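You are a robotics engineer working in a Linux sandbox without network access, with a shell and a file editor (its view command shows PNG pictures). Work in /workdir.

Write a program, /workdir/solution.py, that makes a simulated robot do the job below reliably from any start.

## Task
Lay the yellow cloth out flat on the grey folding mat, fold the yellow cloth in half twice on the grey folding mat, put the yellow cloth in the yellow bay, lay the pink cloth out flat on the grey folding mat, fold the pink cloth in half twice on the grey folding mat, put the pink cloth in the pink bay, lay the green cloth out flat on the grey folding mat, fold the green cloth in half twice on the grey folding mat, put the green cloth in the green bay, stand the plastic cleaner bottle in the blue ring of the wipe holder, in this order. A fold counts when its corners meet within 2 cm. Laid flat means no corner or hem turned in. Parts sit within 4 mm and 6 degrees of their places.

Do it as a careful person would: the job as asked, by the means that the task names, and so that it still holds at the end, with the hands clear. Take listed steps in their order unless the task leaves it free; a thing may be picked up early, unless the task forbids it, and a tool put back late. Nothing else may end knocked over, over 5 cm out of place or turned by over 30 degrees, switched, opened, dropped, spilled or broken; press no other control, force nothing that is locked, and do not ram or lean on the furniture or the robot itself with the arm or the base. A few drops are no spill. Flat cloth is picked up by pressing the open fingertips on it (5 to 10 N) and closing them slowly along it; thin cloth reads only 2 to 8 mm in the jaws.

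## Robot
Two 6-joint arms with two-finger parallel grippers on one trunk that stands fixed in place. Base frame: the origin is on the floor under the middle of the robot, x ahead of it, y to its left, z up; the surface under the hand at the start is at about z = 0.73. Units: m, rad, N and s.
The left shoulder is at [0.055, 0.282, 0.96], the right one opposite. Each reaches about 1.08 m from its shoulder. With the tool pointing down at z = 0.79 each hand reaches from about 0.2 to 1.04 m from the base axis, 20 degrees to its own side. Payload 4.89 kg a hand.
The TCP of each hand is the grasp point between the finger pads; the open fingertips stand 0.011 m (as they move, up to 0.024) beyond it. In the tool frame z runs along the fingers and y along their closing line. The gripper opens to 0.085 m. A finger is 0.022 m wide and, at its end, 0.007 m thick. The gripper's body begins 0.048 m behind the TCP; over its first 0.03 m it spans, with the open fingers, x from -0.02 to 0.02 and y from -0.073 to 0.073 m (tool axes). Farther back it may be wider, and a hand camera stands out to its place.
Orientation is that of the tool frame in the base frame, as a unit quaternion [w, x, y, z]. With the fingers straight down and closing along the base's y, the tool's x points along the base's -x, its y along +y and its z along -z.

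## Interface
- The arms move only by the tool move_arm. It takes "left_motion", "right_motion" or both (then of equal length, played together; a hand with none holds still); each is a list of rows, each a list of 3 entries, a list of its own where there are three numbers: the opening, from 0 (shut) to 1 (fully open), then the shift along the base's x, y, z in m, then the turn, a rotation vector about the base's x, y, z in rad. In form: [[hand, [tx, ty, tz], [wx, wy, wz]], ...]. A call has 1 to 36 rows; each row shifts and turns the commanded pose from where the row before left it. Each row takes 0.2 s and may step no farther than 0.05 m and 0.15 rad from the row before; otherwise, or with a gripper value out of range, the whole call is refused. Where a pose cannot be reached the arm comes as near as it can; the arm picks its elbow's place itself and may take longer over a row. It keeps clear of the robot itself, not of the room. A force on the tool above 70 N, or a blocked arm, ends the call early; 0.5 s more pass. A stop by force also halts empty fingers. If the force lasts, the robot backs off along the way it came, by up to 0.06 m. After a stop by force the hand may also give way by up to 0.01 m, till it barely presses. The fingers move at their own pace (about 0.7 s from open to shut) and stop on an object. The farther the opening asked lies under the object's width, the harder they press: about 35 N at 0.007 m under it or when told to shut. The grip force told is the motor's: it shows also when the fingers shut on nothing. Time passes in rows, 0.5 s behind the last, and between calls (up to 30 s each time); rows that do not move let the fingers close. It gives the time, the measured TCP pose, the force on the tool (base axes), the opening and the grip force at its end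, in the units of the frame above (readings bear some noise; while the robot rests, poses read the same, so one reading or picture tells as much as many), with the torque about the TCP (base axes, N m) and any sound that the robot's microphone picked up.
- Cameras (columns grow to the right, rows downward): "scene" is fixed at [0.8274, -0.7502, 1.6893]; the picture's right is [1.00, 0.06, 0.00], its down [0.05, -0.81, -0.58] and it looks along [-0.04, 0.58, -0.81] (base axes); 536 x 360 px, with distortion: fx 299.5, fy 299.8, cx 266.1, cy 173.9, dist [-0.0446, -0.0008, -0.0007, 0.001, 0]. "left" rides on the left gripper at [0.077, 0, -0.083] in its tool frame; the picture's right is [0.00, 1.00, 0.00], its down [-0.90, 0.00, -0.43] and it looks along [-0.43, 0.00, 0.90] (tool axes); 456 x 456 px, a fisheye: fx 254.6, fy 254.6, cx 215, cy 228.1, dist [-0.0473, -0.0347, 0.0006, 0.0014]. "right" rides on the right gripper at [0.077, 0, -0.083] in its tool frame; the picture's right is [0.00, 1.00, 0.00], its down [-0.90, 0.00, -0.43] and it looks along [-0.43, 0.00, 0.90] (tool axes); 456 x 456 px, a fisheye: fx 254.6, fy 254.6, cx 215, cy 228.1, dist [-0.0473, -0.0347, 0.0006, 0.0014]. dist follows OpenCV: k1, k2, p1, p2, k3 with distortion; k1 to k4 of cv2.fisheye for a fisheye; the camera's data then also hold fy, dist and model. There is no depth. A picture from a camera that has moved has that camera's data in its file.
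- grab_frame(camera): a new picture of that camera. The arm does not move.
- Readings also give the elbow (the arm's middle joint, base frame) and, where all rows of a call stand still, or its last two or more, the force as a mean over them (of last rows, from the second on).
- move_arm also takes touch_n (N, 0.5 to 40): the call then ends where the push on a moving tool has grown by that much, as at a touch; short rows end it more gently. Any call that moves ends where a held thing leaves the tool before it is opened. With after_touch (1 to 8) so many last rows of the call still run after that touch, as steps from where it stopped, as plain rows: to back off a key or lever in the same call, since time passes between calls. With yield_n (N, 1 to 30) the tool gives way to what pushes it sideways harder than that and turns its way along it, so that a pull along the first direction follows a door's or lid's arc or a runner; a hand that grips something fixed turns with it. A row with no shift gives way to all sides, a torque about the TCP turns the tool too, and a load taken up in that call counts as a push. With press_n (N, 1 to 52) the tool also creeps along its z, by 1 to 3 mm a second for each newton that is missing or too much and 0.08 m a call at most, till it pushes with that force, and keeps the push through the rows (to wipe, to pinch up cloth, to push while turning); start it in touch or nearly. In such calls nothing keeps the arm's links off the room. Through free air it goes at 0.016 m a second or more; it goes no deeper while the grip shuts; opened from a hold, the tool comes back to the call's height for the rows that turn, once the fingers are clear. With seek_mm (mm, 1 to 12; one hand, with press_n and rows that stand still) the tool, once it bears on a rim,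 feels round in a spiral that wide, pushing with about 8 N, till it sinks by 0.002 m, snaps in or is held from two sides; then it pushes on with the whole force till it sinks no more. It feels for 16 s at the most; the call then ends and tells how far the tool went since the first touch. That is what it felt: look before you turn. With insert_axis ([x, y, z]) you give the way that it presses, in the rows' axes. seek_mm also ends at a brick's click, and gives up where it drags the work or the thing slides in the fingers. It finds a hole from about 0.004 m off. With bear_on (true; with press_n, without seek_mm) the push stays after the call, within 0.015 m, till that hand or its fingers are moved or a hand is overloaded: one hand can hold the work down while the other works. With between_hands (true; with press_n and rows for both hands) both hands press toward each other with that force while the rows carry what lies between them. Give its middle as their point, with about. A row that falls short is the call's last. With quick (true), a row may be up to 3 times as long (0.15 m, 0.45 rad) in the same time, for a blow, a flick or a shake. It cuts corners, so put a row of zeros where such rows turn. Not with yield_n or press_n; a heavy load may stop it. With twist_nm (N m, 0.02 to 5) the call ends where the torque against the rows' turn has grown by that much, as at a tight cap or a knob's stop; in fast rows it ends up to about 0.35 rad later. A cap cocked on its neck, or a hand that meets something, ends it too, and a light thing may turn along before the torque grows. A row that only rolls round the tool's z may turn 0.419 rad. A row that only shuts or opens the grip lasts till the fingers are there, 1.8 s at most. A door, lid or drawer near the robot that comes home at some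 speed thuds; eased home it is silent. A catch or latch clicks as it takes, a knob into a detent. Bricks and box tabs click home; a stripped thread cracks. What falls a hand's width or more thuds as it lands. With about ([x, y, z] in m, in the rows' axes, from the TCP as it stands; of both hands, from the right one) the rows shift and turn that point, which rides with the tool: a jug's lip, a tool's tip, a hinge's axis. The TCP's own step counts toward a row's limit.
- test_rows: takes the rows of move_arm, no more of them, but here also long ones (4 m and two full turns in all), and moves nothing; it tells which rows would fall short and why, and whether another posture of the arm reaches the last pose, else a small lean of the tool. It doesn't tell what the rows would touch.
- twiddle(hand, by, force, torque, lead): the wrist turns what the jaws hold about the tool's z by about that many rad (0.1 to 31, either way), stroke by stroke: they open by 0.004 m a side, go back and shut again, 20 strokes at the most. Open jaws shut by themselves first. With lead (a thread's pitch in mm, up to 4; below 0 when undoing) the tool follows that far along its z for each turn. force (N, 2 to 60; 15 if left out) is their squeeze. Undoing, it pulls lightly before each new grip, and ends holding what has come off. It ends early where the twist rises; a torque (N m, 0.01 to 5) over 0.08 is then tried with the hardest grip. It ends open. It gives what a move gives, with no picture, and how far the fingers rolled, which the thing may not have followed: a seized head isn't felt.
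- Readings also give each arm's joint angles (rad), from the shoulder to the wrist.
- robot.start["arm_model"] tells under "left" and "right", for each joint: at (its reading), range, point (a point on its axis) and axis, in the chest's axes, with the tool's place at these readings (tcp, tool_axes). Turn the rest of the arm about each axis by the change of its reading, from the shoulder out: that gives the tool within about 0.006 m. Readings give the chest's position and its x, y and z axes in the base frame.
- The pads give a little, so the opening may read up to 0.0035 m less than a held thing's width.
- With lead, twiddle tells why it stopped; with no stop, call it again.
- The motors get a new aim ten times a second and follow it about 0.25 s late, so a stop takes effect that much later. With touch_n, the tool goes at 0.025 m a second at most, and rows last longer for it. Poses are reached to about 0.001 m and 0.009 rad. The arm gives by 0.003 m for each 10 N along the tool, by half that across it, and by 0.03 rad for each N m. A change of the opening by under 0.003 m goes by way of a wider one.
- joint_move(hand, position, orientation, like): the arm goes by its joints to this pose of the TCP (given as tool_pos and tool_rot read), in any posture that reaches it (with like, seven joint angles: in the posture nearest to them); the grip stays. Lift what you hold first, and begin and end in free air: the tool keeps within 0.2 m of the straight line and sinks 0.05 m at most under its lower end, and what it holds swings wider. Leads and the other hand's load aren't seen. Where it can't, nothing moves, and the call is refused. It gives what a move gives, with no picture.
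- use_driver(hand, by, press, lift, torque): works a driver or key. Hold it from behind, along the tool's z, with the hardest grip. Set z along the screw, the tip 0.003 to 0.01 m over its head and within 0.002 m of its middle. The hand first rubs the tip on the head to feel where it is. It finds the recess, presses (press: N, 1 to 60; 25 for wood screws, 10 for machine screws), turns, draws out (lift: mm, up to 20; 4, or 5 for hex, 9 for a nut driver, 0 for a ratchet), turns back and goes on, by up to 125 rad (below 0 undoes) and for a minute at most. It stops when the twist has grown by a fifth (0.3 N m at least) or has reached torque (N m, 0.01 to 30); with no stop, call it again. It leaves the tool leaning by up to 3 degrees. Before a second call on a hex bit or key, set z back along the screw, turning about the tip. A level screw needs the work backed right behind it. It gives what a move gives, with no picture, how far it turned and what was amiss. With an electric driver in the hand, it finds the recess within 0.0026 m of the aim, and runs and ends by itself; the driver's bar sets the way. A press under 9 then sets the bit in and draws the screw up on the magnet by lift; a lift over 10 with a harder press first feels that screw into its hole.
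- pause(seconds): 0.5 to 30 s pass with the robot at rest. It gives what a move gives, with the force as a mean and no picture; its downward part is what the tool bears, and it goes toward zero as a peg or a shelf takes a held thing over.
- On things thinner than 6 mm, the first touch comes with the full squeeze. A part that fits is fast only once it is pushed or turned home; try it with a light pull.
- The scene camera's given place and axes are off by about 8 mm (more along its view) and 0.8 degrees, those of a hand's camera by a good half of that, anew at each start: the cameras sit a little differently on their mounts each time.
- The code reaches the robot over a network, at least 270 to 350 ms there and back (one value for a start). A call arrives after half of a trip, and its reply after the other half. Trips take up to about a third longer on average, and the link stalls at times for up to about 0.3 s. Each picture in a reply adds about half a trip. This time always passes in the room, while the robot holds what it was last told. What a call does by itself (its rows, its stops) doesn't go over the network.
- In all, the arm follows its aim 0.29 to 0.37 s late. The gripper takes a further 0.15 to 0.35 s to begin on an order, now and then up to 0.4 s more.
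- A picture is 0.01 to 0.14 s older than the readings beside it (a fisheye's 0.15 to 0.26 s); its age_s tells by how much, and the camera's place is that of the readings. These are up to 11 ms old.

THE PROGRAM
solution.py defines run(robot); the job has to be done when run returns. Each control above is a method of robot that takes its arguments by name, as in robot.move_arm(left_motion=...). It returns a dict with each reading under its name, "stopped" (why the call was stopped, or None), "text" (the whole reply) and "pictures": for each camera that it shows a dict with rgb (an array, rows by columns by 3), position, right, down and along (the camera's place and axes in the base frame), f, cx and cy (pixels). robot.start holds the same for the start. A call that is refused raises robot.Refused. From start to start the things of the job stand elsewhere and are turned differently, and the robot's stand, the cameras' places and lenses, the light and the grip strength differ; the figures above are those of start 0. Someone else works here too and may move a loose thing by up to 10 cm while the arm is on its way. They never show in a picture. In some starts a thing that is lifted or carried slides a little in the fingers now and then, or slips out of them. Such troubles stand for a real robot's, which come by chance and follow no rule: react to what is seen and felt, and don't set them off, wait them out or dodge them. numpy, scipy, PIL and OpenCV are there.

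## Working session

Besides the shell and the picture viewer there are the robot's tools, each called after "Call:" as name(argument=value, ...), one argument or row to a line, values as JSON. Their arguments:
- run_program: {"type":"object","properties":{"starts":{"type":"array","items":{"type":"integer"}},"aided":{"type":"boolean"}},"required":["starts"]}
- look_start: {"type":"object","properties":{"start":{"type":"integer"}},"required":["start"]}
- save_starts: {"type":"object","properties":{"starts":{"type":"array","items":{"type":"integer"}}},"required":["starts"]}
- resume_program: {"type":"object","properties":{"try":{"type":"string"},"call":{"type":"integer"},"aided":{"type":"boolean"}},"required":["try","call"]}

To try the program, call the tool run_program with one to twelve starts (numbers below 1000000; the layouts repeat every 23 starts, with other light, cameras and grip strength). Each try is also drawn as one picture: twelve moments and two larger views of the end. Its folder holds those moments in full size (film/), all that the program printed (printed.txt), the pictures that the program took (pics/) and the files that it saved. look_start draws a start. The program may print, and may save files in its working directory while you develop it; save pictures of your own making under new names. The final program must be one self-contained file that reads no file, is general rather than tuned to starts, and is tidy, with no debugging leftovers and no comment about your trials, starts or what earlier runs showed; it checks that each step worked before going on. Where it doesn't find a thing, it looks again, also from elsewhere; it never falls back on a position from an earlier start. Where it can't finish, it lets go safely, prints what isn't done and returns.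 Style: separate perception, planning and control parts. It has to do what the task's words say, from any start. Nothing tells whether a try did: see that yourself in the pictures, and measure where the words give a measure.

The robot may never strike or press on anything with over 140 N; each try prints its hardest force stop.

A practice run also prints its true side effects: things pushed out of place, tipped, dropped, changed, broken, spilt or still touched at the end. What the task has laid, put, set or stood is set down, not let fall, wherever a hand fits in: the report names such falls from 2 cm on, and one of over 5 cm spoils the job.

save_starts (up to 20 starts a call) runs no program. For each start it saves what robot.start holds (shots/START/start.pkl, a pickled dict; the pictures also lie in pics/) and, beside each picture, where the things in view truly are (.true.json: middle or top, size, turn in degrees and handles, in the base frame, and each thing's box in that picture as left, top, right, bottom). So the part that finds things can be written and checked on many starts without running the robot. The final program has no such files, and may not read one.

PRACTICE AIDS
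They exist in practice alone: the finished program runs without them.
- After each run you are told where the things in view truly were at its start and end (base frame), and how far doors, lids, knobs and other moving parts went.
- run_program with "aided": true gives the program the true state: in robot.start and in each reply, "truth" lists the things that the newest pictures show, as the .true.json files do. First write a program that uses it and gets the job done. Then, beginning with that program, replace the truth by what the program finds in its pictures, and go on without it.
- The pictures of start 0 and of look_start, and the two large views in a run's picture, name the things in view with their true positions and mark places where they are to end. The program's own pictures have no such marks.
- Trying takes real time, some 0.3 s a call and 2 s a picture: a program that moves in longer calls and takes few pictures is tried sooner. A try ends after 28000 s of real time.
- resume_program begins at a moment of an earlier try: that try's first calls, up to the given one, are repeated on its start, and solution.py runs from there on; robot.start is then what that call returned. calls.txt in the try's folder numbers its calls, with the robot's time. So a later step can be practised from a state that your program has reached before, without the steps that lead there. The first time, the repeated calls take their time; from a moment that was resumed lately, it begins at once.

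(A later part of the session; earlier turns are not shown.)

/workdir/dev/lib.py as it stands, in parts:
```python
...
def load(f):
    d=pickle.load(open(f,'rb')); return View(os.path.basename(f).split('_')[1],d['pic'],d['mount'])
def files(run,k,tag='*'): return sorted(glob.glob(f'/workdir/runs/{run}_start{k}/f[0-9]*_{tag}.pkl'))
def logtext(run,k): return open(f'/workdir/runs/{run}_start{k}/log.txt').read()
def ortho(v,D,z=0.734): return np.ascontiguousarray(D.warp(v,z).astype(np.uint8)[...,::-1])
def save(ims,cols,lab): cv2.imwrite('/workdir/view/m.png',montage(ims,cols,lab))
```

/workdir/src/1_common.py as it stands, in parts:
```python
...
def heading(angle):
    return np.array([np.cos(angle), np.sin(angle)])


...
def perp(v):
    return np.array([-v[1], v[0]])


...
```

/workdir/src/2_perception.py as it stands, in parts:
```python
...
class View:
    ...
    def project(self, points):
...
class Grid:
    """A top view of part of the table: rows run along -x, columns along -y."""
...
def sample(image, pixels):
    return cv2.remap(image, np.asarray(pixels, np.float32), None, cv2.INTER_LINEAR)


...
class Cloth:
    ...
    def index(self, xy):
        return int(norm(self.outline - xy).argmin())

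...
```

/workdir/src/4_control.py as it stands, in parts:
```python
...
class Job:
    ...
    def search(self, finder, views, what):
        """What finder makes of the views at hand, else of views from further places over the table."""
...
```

View /workdir/view/m.png

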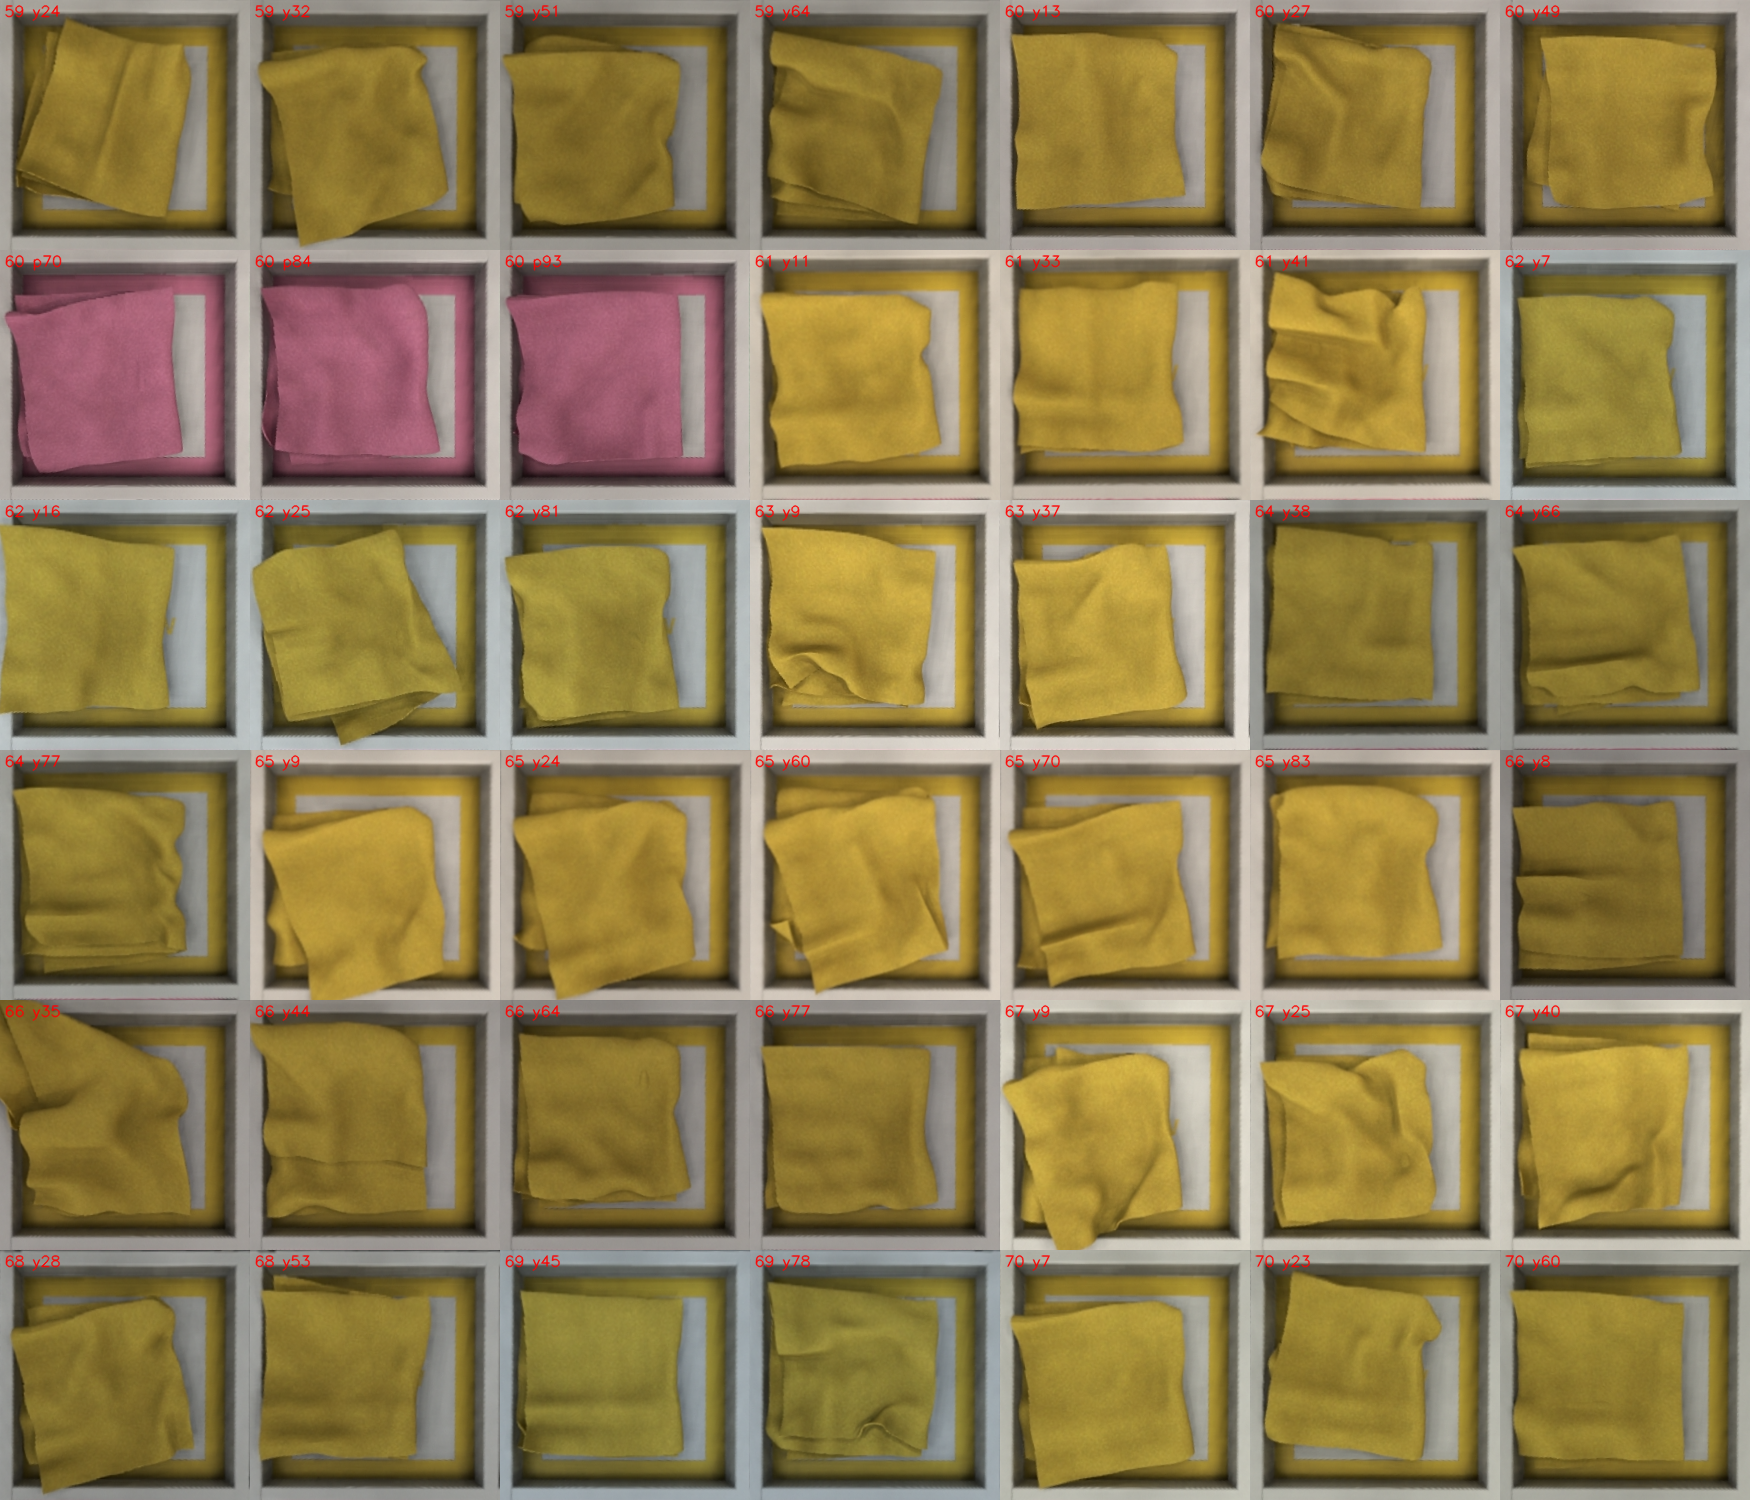

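```bash
cd /workdir; grep -n -A32 "def stow" /tmp/src_014/3_planning.py; cat dev/lib.py; cat dev/pr.py; ls runs/016_start59/ | head -30; ls runs/016_start59 | grep -E "y2[345]"
```

```text
501:    def stow(self, poses, cloth, crease, bay):
502-        """One hand lifts the folded cloth by its crease and lays it in the middle of its bay.
503-
504-        One finger holds the layers still while the other, on the mat, pushes the crease up against it.
505-        """
506-        side = np.argmax(cloth.quad.normals @ crease)
507-        out = cloth.quad.normals[side]
508-        bite, gap = 0.034, 0.042
509-        grip = Grip(cloth.quad.middles[side] + (gap / 2 - bite) * out, perp(out), out, -0.004 * out, gap,
510-                    lean=-0.06 * out, drift=-(gap / 2 + OPT.get('drift', 0)) * out, least=0.0026, firm=True)
511-        track = lay_track(0.1, 0.062, 0.01)
512-        for way in sorted(bay.normals(), key=lambda way: -way @ out):
513-            found = self.carry(poses, {"right": grip}, bay.centre + 0.05 * way, way,
514-                               [(track[0][0], 0.17), *track], bay.z, tilt=0.4)
515-            if found:
516-                log('chosen', 'ST', {h: (np.round(g.xy, 3).tolist(), round(float(bearing(g.ridge)), 2)) for h, g in found.grips.items()})  #DBG
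517-                return found
518-        return None
519-
520-    def next_go(self, poses, cloth, progress, bay):
521-        if progress.folds is None:
522-            return self.flatten(poses, cloth, progress)
523-        if progress.folds == 0:
524-            return self.first_fold(poses, cloth)
525-        if progress.folds == 1:
526-            return self.second_fold(poses, cloth, progress.crease)
527-        return self.stow(poses, cloth, progress.crease, bay)
528-
529-    # ------------------------------------------------------------ the bottle
530-
531-    def bottle_pose(self, foot, gap, lean):
532-        """The right hand round the body of an upright bottle whose foot is at this point."""
533-        yaw = arm_heading("right", foot) + 0.03
import sys,glob,os,re
sys.path.insert(0,'/workdir/dev'); from montage import montage
os.chdir('/tmp')
exec(''.join(open(f).read() for f in sorted(glob.glob('/workdir/src/[1-3]_*.py'))))
def log(*a): pass
MAT=Square(np.array([0.795,-0.055]),0,0.33,0.733); HOLD=[Square(np.array(c),0,0.166,0.735) for c in ([0.903,-0.335],[0.725,-0.335],[0.725,-0.513])]
def load(f):
    d=pickle.load(open(f,'rb')); return View(os.path.basename(f).split('_')[1],d['pic'],d['mount'])
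def files(run,k,tag='*'): return sorted(glob.glob(f'/workdir/runs/{run}_start{k}/f[0-9]*_{tag}.pkl'))
def logtext(run,k): return open(f'/workdir/runs/{run}_start{k}/log.txt').read()
def ortho(v,D,z=0.734): return np.ascontiguousarray(D.warp(v,z).astype(np.uint8)[...,::-1])
def save(ims,cols,lab): cv2.imwrite('/workdir/view/m.png',montage(ims,cols,lab))
"""python3 dev/pr.py RUN S VARIANTS lo hi: practice stows: before, pinch (side), hanging (side), laid (side), after"""
exec(open('/workdir/dev/lib.py').read())
run=sys.argv[1]; S=int(sys.argv[2]); sel=sys.argv[3]; lo,hi=int(sys.argv[4]),int(sys.argv[5]); ims=[];lab=[]; rows=[]
Z=np.zeros((S,S,3),np.uint8)
def sharp(g,a=1.2): g=g.astype(np.float32); return np.clip(g+a*(g-cv2.GaussianBlur(g,(0,0),5)),0,255).astype(np.uint8)
def top(F,c,h=0.09,z=0.737): return sharp(ortho(load(F),Grid(c,h,2*h/S),z))
def side(F,c,h):
    v=load(F); u=np.linspace(h,-h,S); X,Zz=np.meshgrid(c[0]+u,c[2]+u)
    return sharp(sample(v.rgb,v.project(np.dstack([X,np.full_like(X,c[1]),Zz])))[...,::-1].copy(),0.8)
for d in sorted(glob.glob(f'/workdir/runs/{run}_start*')):
    k=d.split('start')[-1]; T=logtext(run,k)
    for m in re.finditer(r'PRACTICE (\w+?)x(\d) (\w+) (\w+)',T):
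        base,n,name,stroke=m.groups(); tag=f'{base}x{n}'
        after=re.search(rf'SEE {tag} area \S+ centre (\[.*?\])',T); before=re.findall(r'SEE \w+ area \S+ centre (\[.*?\])',T[:m.start()])[-1]
        if not after or not re.fullmatch(sel,name): continue
        sd,gp=[np.array(eval(x)) for x in re.findall(r'SEE \w+ area .* sides (\[.*?\]) gaps (\[.*?\])',T[:m.start()])[-1]]
        if sd.max()>0.147 or sd.min()<0.108 or np.sort(gp)[-2]>0.014: continue
        seg=T[m.end():after.start()]; P=[[float(x) for x in re.findall(r'[-\d.]+',p)] for p in re.findall(r'right (\[.*?\]) err',seg[:seg.index('s1'+tag)])][-1]
        g=' '.join('%.1f'%(1000*list(eval(x).values())[0]) for x in re.findall(r'PINCH (.*)',seg))
        rows.append((name,stroke,int(n),k,tag,base,np.array(eval(before)),np.array(eval(after.group(1))),P,g))
rows.sort(key=lambda r:(r[0],r[2]))
for name,stroke,n,k,tag,base,c0,c1,P,g in rows[lo:hi]:
    prev='c'+(base if n==1 else f'{base}x{n-1}'); F=lambda t,h='left':[f for f in files(run,k,t) if h in f][-1]
    ims+=[top(F(prev,'right'),c0),side(F('s1'+tag),[P[0]+0.01,P[1]+0.04,0.75],0.05),top(F('c'+tag,'right'),c1)]
    lab+=[f'{k} {tag} {name}',g,'stroke' if stroke=='True' else '']
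print(len(rows)); save(ims,9,lab)
calls.txt
f001_scene_cal.pkl
f002_left_cal.pkl
f003_right_cal.pkl
f004_left_cal.pkl
f005_right_cal.pkl
f006_right_bays.pkl
f007_right_bays.pkl
f008_left_y0.pkl
f009_right_y0.pkl
f010_left_y0.pkl
f011_left_y0.pkl
f012_left_y1.pkl
f013_right_y1.pkl
f014_left_y2.pkl
f015_right_y2.pkl
f016_left_y3.pkl
f017_right_y3.pkl
f018_scene_y3.pkl
f019_left_y4.pkl
f020_right_y4.pkl
f021_left_y5.pkl
f022_right_y5.pkl
f023_left_y6.pkl
f024_right_y6.pkl
f025_scene_y6.pkl
f026_left_y7.pkl
f027_right_y7.pkl
f028_left_y8.pkl
f029_right_y8.pkl
f059_left_y23.pkl
f060_right_y23.pkl
f061_left_py23.pkl
f062_left_py23.pkl
f063_left_py23.pkl
f064_left_py23.pkl
f065_right_py23.pkl
f066_left_y24.pkl
f067_right_y24.pkl
f068_right_cy24.pkl
f069_right_cbayy24.pkl
f070_right_obayy24.pkl
f071_right_bayy24.pkl
f072_right_bayy24.pkl
f073_left_y25.pkl
f074_right_y25.pkl
f075_right_y25.pkl
f076_right_y25.pkl
```

```bash
cd /workdir; grep -n -A75 "chosen ST" runs/016_start65/log.txt | head -90 | cut -c1-260
```

```text
299:chosen ST {'right': ([0.729, -0.047], -1.62)}
300-t 277.6 real 915 rows 17 {} []
301-     left [0.5998, 0.3806, 1.0122] err [-0.2, 0.6, 1.2] yaw 0.00 lean 0.00 F [-0.1, -0.2, -1.1] gap 0.0848 0.0
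302-     right [0.7281, -0.0477, 0.7586] err [0.5, -0.7, -0.8] yaw -1.62 lean 0.06 F [0.7, -0.8, 1.2] gap 0.0422 0.1
303-t 281.9 real 936 rows 13 {'press_n': 9.0} []
304-     right [0.7482, -0.0472, 0.76] err [-0.4, 0.9, 0.6] yaw -1.62 lean 0.06 F [-3.1, 0.4, 7.6] gap 0.0031 31.1
305-t 283.2 real 942 rows 2 {} []
306-     right [0.7482, -0.0471, 0.7602] err [0.0, 0.1, -0.3] yaw -1.62 lean 0.06 F [-0.9, -1.0, 4.2] gap 0.0031 30.2
307-PINCH {'right': 0.0031}
308-t 288.1 real 966 rows 19 {} []
309-     right [0.9018, -0.2257, 0.9263] err [0.3, -0.9, -3.1] yaw -0.00 lean 0.06 F [0.0, -0.4, -0.6] gap 0.0028 30.6
310-t 290.9 real 980 rows 9 {} []
311-     right [0.9019, -0.3853, 0.7628] err [0.4, 0.1, -1.2] yaw -0.00 lean 0.00 F [0.1, 0.8, 2.7] gap 0.0028 30.7
312-t 294.1 real 992 rows 10 {'press_n': 5.0} []
313-     right [0.902, -0.3657, 0.7601] err [0.5, -1.3, -1.7] yaw -0.00 lean 0.00 F [0.9, -0.5, 3.5] gap 0.0419 0.3
314-t 297.8 real 997 rows 14 {} []
315-     left [0.8057, 0.0524, 0.9768] err [1.1, -0.5, 0.8] yaw 0.00 lean 0.00 F [0.6, -0.3, 0.1] gap 0.0848 0.0
316-     right [0.8046, -0.1667, 0.9746] err [-0.0, 0.4, -1.4] yaw 0.00 lean 0.00 F [0.3, 0.0, 0.6] gap 0.0846 0.1
317-t 301.0 real 999 rows 11 {} []
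318-     left [0.5989, 0.3805, 1.0089] err [-1.1, 0.5, -2.1] yaw 0.00 lean 0.00 F [-0.4, 0.6, 0.0] gap 0.0848 0.0
319-     right [0.961, -0.3369, 0.8313] err [-0.5, 0.1, 0.3] yaw 0.00 lean 0.00 F [-0.6, -0.3, 0.0] gap 0.0846 0.0
320-look 37 right cbayy9
321-LOOSE obayy9 [-1.0, 1.0]
322-t 304.6 real 1003 rows 11 {} []
323-     left [0.5995, 0.3793, 1.012] err [-0.5, -0.7, 1.0] yaw 0.00 lean 0.00 F [0.0, -0.4, 0.7] gap 0.0848 0.1
324-     right [0.8337, -0.2697, 0.8404] err [-0.8, 0.3, 0.3] yaw -0.79 lean 0.40 F [-0.1, -1.4, 0.7] gap 0.0846 0.1
325-look 38 right obayy9
326-t 308.2 real 1007 rows 11 {} []
327-     left [0.6008, 0.3802, 1.0112] err [0.8, 0.2, 0.2] yaw 0.00 lean 0.00 F [-0.7, -0.4, 0.1] gap 0.0848 0.1
328-     right [0.9015, -0.2675, 0.9749] err [0.0, -0.5, -1.1] yaw 0.00 lean 0.00 F [-0.1, -0.3, 0.3] gap 0.0846 0.0
329-look 39 right bayy9
330-t 310.8 real 1009 rows 6 {} []
331-     left [0.6003, 0.3805, 1.0108] err [0.3, 0.5, -0.2] yaw 0.00 lean 0.00 F [0.7, -0.3, -0.1] gap 0.0848 0.0
332-     right [0.9017, -0.4081, 0.9768] err [0.2, -1.1, 0.8] yaw 0.00 lean 0.00 F [-0.7, 0.4, -0.8] gap 0.0846 0.0
333-look 40 right bayy9
334-STOWED 0.7815 0.0002
335-MODE {'hem': 'L', 'bite': 0.034, 'peek': False, 'folds': 2}
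336-t 314.4 real 1013 rows 11 {} []
337-     left [0.8027, 0.0537, 0.9747] err [-1.9, 0.8, -1.3] yaw 0.00 lean 0.00 F [-0.1, 0.1, 1.1] gap 0.0848 0.2
338-     right [0.8037, -0.1657, 0.9754] err [-0.9, 1.4, -0.6] yaw 0.00 lean 0.00 F [0.4, -1.0, -0.4] gap 0.0846 0.0
339-look 41 left y10
340-look 42 right y10
341-t 318.5 real 1018 rows 11 {} []
342-     left [0.6021, 0.379, 1.0119] err [2.1, -1.0, 0.9] yaw 0.00 lean 0.00 F [-0.1, -0.1, -0.3] gap 0.0848 0.1
343-     right [0.9067, -0.268, 0.9763] err [0.7, -0.8, 0.3] yaw 0.00 lean 0.00 F [-0.7, 0.0, -0.5] gap 0.0846 0.0
344-look 43 right y10
345-t 321.2 real 1021 rows 6 {} []
346-     left [0.6002, 0.3806, 1.0108] err [0.2, 0.6, -0.2] yaw 0.00 lean 0.00 F [0.1, 0.5, -1.2] gap 0.0848 0.0
347-     right [0.9066, -0.4083, 0.9767] err [0.6, -1.1, 0.7] yaw 0.00 lean 0.00 F [-0.1, -0.6, -0.7] gap 0.0846 0.0
348-look 44 right y10
349-SEE y10 area 0.0174 centre [0.8866, -0.3189] sides [0.1315, 0.1369, 0.1216, 0.1409] gaps [0.0088, 0.0034, 0.007, 0.0005] stray 0.008 skew 0.0653 yaw 0.0654
350-FOLDS None
351-options [('S', 0.13), ('S', 0.09), ('T', 0.08), ('T', 0.11), ('T', 0.07), ('S', 0.07)]
352-chosen T0.08 {'right': ([0.934, -0.362], -0.92)}
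353-t 325.1 real 1026 rows 12 {} []
354-     left [0.5994, 0.3801, 1.0106] err [-0.6, 0.1, -0.4] yaw 0.00 lean 0.00 F [-0.6, -0.5, -0.8] gap 0.0848 0.0
355-     right [0.9328, -0.3603, 0.7611] err [-0.7, 1.3, 0.8] yaw -0.92 lean 0.00 F [0.1, 0.2, 2.2] gap 0.0381 0.0
356-t 328.3 real 1038 rows 4 {'press_n': 9.0} []
357-     right [0.9343, -0.3615, 0.7622] err [0.8, 0.1, 1.9] yaw -0.92 lean 0.00 F [0.1, 0.7, 9.9] gap 0.0075 28.0
358-t 329.6 real 1043 rows 2 {} []
359-     right [0.934, -0.3617, 0.7636] err [-0.3, -0.2, 0.9] yaw -0.92 lean 0.01 F [1.0, 0.6, 5.0] gap 0.0052 20.4
360-PINCH {'right': 0.0052}
361-t 333.0 real 1054 rows 12 {} []
362-     right [0.8936, -0.2232, 1.0959] err [-1.8, 0.8, -2.6] yaw -0.93 lean 0.15 F [0.1, -0.2, 0.1] gap 0.005 18.8
363-t 336.3 real 1066 rows 12 {} []
364-     right [0.6763, 0.0704, 0.763] err [-0.1, -1.5, 3.0] yaw -0.93 lean 0.00 F [1.9, -4.5, 11.8] gap 0.0045 18.6
365-t 338.9 real 1079 rows 6 {'press_n': 5.0} []
366-     right [0.682, 0.0612, 0.7609] err [-2.9, 0.5, 3.1] yaw -0.93 lean 0.00 F [-1.2, 2.3, 3.6] gap 0.0417 0.2
367-t 342.7 real 1085 rows 14 {} []
368-     left [0.8053, 0.0516, 0.9755] err [0.7, -1.3, -0.5] yaw 0.00 lean 0.00 F [0.5, -0.6, 0.3] gap 0.0848 0.1
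369-     right [0.8066, -0.1676, 0.9749] err [2.0, -0.5, -1.1] yaw 0.00 lean 0.00 F [1.1, 0.2, -0.8] gap 0.0855 0.1
370-MODE {'hem': 'L', 'bite': 0.034, 'peek': False, 'folds': None}
371-look 45 left y11
372-look 46 right y11
373-SEE y11 area 0.0142 centre [0.6806, 0.0277] sides [0.127, 0.0878, 0.1196, 0.1769] gaps [0.0208, 0.0143, 0.0068, 0.0213] stray 0.0126 skew 0.6241 yaw -0.651
374-FOLDS None
--
724:chosen ST {'right': ([0.73, -0.058], -1.6)}
725-t 665.7 real 1926 rows 17 {} []
726-     left [0.5992, 0.3792, 1.0115] err [-0.8, -0.8, 0.5] yaw 0.00 lean 0.00 F [0.3, 0.4, -0.1] gap 0.0852 0.1
727-     right [0.7292, -0.057, 0.7588] err [0.3, 0.5, -0.6] yaw -1.60 lean 0.06 F [0.7, 0.2, -0.8] gap 0.0422 0.0
728-t 669.3 real 1940 rows 13 {'press_n': 9.0} []
729-     right [0.7484, -0.0574, 0.76] err [-1.5, 0.7, 0.6] yaw -1.60 lean 0.06 F [-4.3, -1.4, 7.8] gap 0.0065 13.7
730-t 670.6 real 1946 rows 2 {} []
731-     right [0.7494, -0.0582, 0.7608] err [1.0, -0.8, 0.3] yaw -1.60 lean 0.06 F [-2.1, -1.6, 6.0] gap 0.0044 8.3
732-t 672.8 real 1954 rows 4 {} []
733-     right [0.7499, -0.0581, 0.7605] err [1.5, -0.7, -1.2] yaw -1.60 lean 0.06 F [-0.6, -0.3, 2.9] gap 0.0033 30.2
734-PINCH {'right': 0.0033}
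735-t 677.6 real 1975 rows 19 {} []
736-     right [0.9024, -0.2255, 0.9279] err [0.9, -0.7, -1.5] yaw -0.00 lean 0.06 F [-0.1, 0.1, 0.0] gap 0.0028 30.7
```

```bash
cd /workdir; cat > dev/ba.py <<'E'
"""python3 dev/ba.py RUN S COLS lo hi: stows, before (turned so that the crease is on the right) and after"""
exec(open('/workdir/dev/lib.py').read())
run=sys.argv[1]; S=int(sys.argv[2]); ims=[];lab=[]
def sharp(g,a=1.0): g=g.astype(np.float32); return np.clip(g+a*(g-cv2.GaussianBlur(g,(0,0),4)),0,255).astype(np.uint8)
for f in sorted(glob.glob(f'/workdir/runs/{run}_start*/f*_cbay*.pkl'))[int(sys.argv[4]):int(sys.argv[5])]:
    tag=f.split('cbay')[1][:-4]; k=f.split('start')[1].split('/')[0]; T=logtext(run,k)
    m=re.search(rf'SEE {tag} area \S+ centre (\[.*?\])',T); c=np.array(eval(m.group(1))); seg=T[m.end():T.index('cbay'+tag)]
    g=eval(re.search(r'chosen ST (.*)',seg).group(1))['right']; out=np.array(g[0])-c
    v=load(files(run,k,'c'+tag)[-1]); o=perp(heading(g[1])); o=o*np.sign(o@out); u=np.linspace(-0.1,0.1,S)
    xy=c+u[None,:,None]*o-u[:,None,None]*perp(o)
    ims+=[sharp(sample(v.rgb,v.project(np.dstack([xy,np.full((S,S),0.737)])))[...,::-1]), sharp(ortho(load(f),Grid(HOLD['ypg'.index(tag[0])].centre,0.1,0.2/S),0.739))]
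    mode=re.findall(r'MODE (.*)',T[:m.start()])
    lab+=[k+' '+tag+' '+str({a:b for a,b in eval(mode[-1]).items() if a in sys.argv[6:]}.values())[12:-1] if mode else k+' '+tag,' '.join('%.1f'%(1000*list(eval(x).values())[0]) for x in re.findall(r'PINCH (.*)',seg))+(' prop' if 'PROPPED' in seg else '')]
save(ims,int(sys.argv[3]),lab)
E
python3 dev/ba.py 016 230 8 0 24 bite
```

```text
(no output)
```

View /workdir/view/m.png

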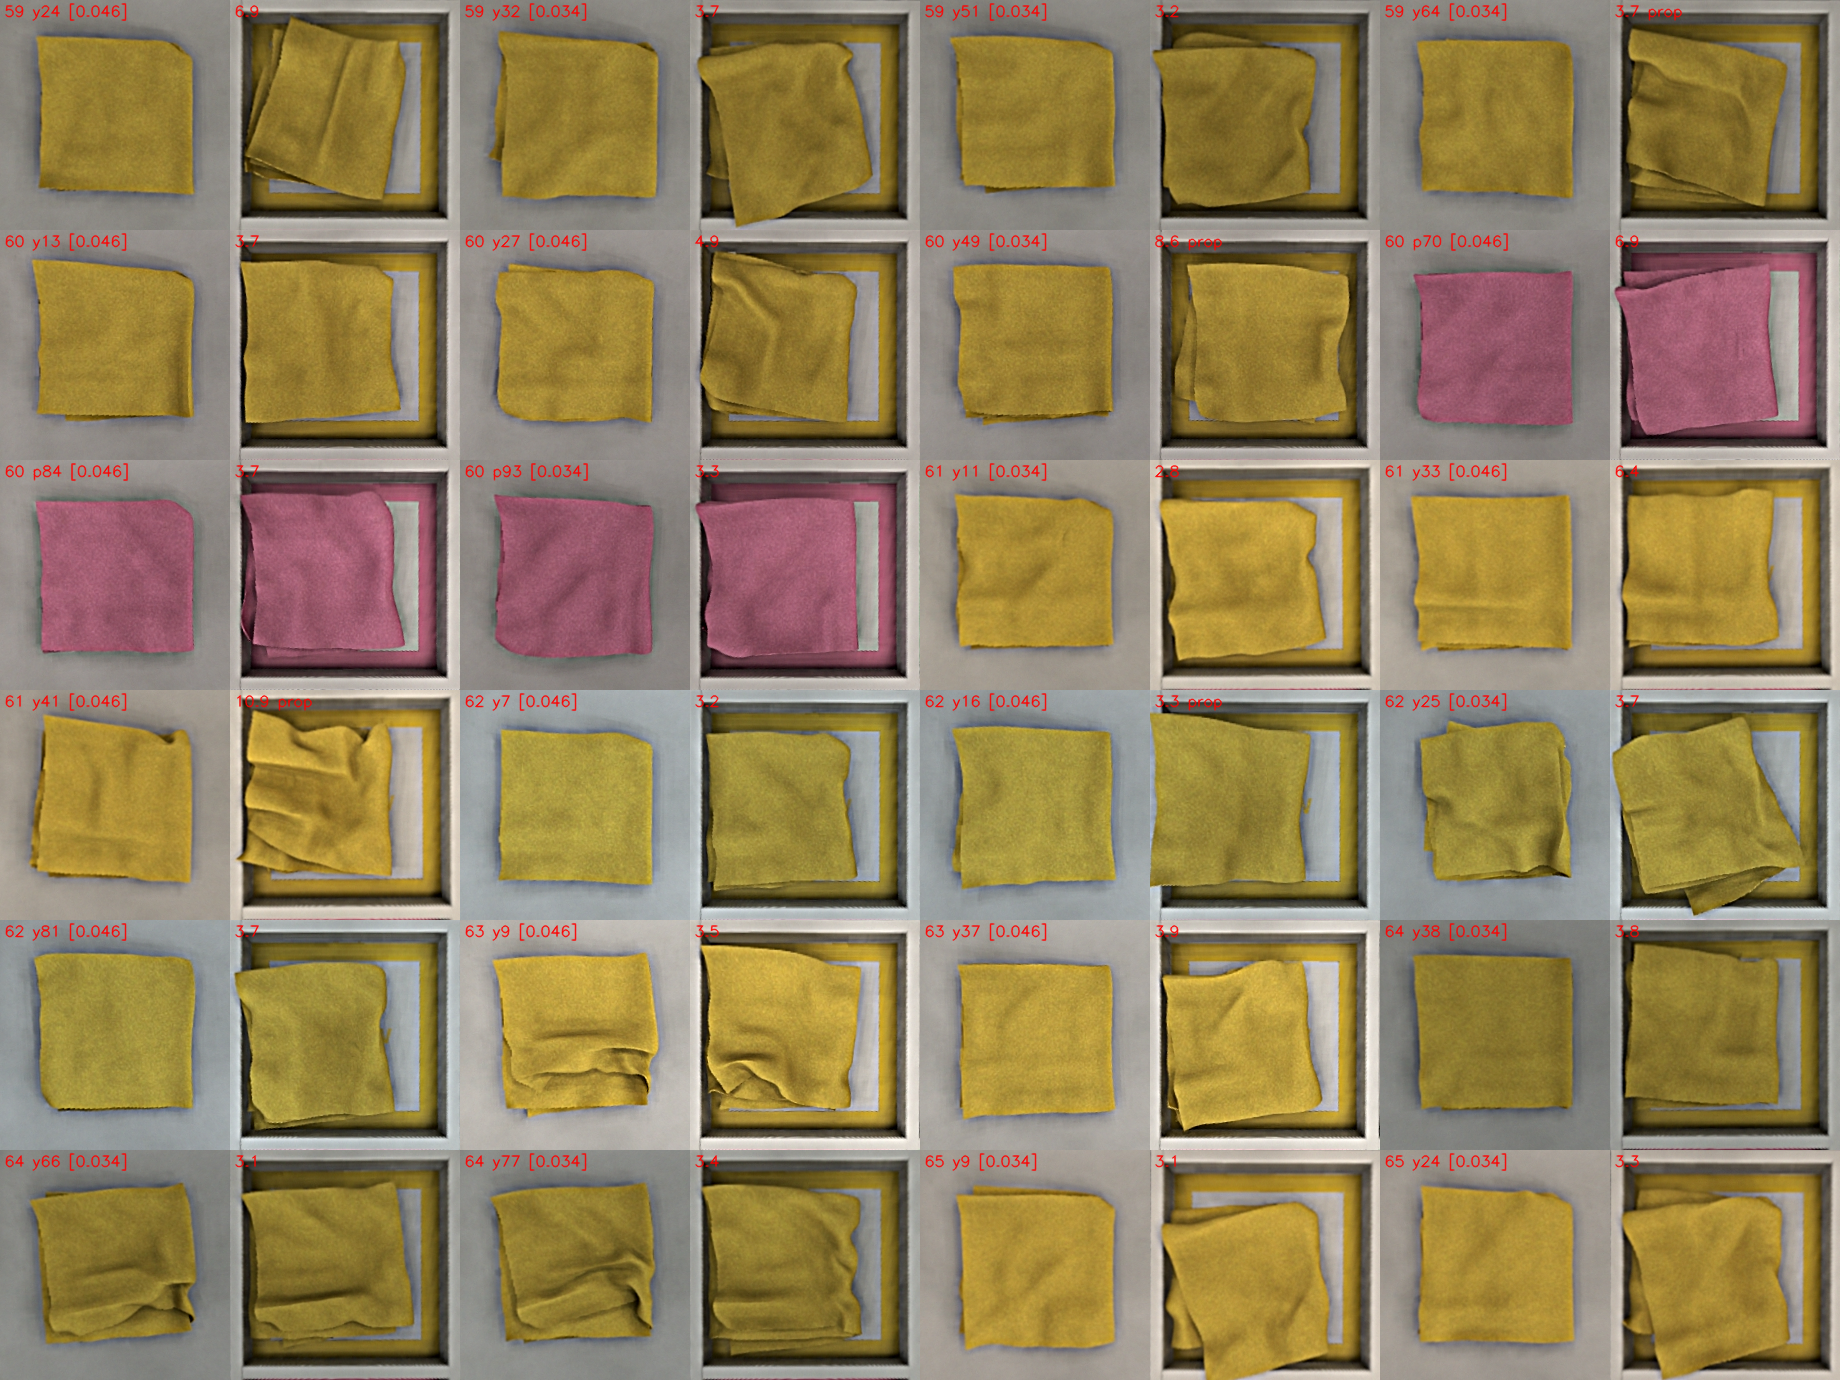

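```bash
cd /workdir; ls runs/013_start*/ | grep -c bay; ls runs/013_start23 | grep bay; cat > dev/t1.py <<'E'
exec(open('/workdir/dev/lib.py').read())
S=230; ims=[];lab=[]
def sharp(g,a=1.0): g=g.astype(np.float32); return np.clip(g+a*(g-cv2.GaussianBlur(g,(0,0),4)),0,255).astype(np.uint8)
for run in ('012','013'):
  fs=sorted(glob.glob(f'/workdir/runs/{run}_start*/f*_*bay[ypg]*.pkl'))
  seen=set()
  for f in fs:
    tag=f.split('bay')[-1][:-4]; k=f.split('start')[1].split('/')[0]
    if (k,tag) in seen: continue
    seen.add((k,tag))
    ims.append(sharp(ortho(load(f),Grid(HOLD['ypg'.index(tag[0])].centre,0.1,0.2/S),0.739))); lab.append(k+' '+tag)
print(len(ims)); save(ims[:40],8,lab[:40])
E
python3 dev/t1.py
```

```text
72
f006_right_bays.pkl
f007_right_bays.pkl
38
```

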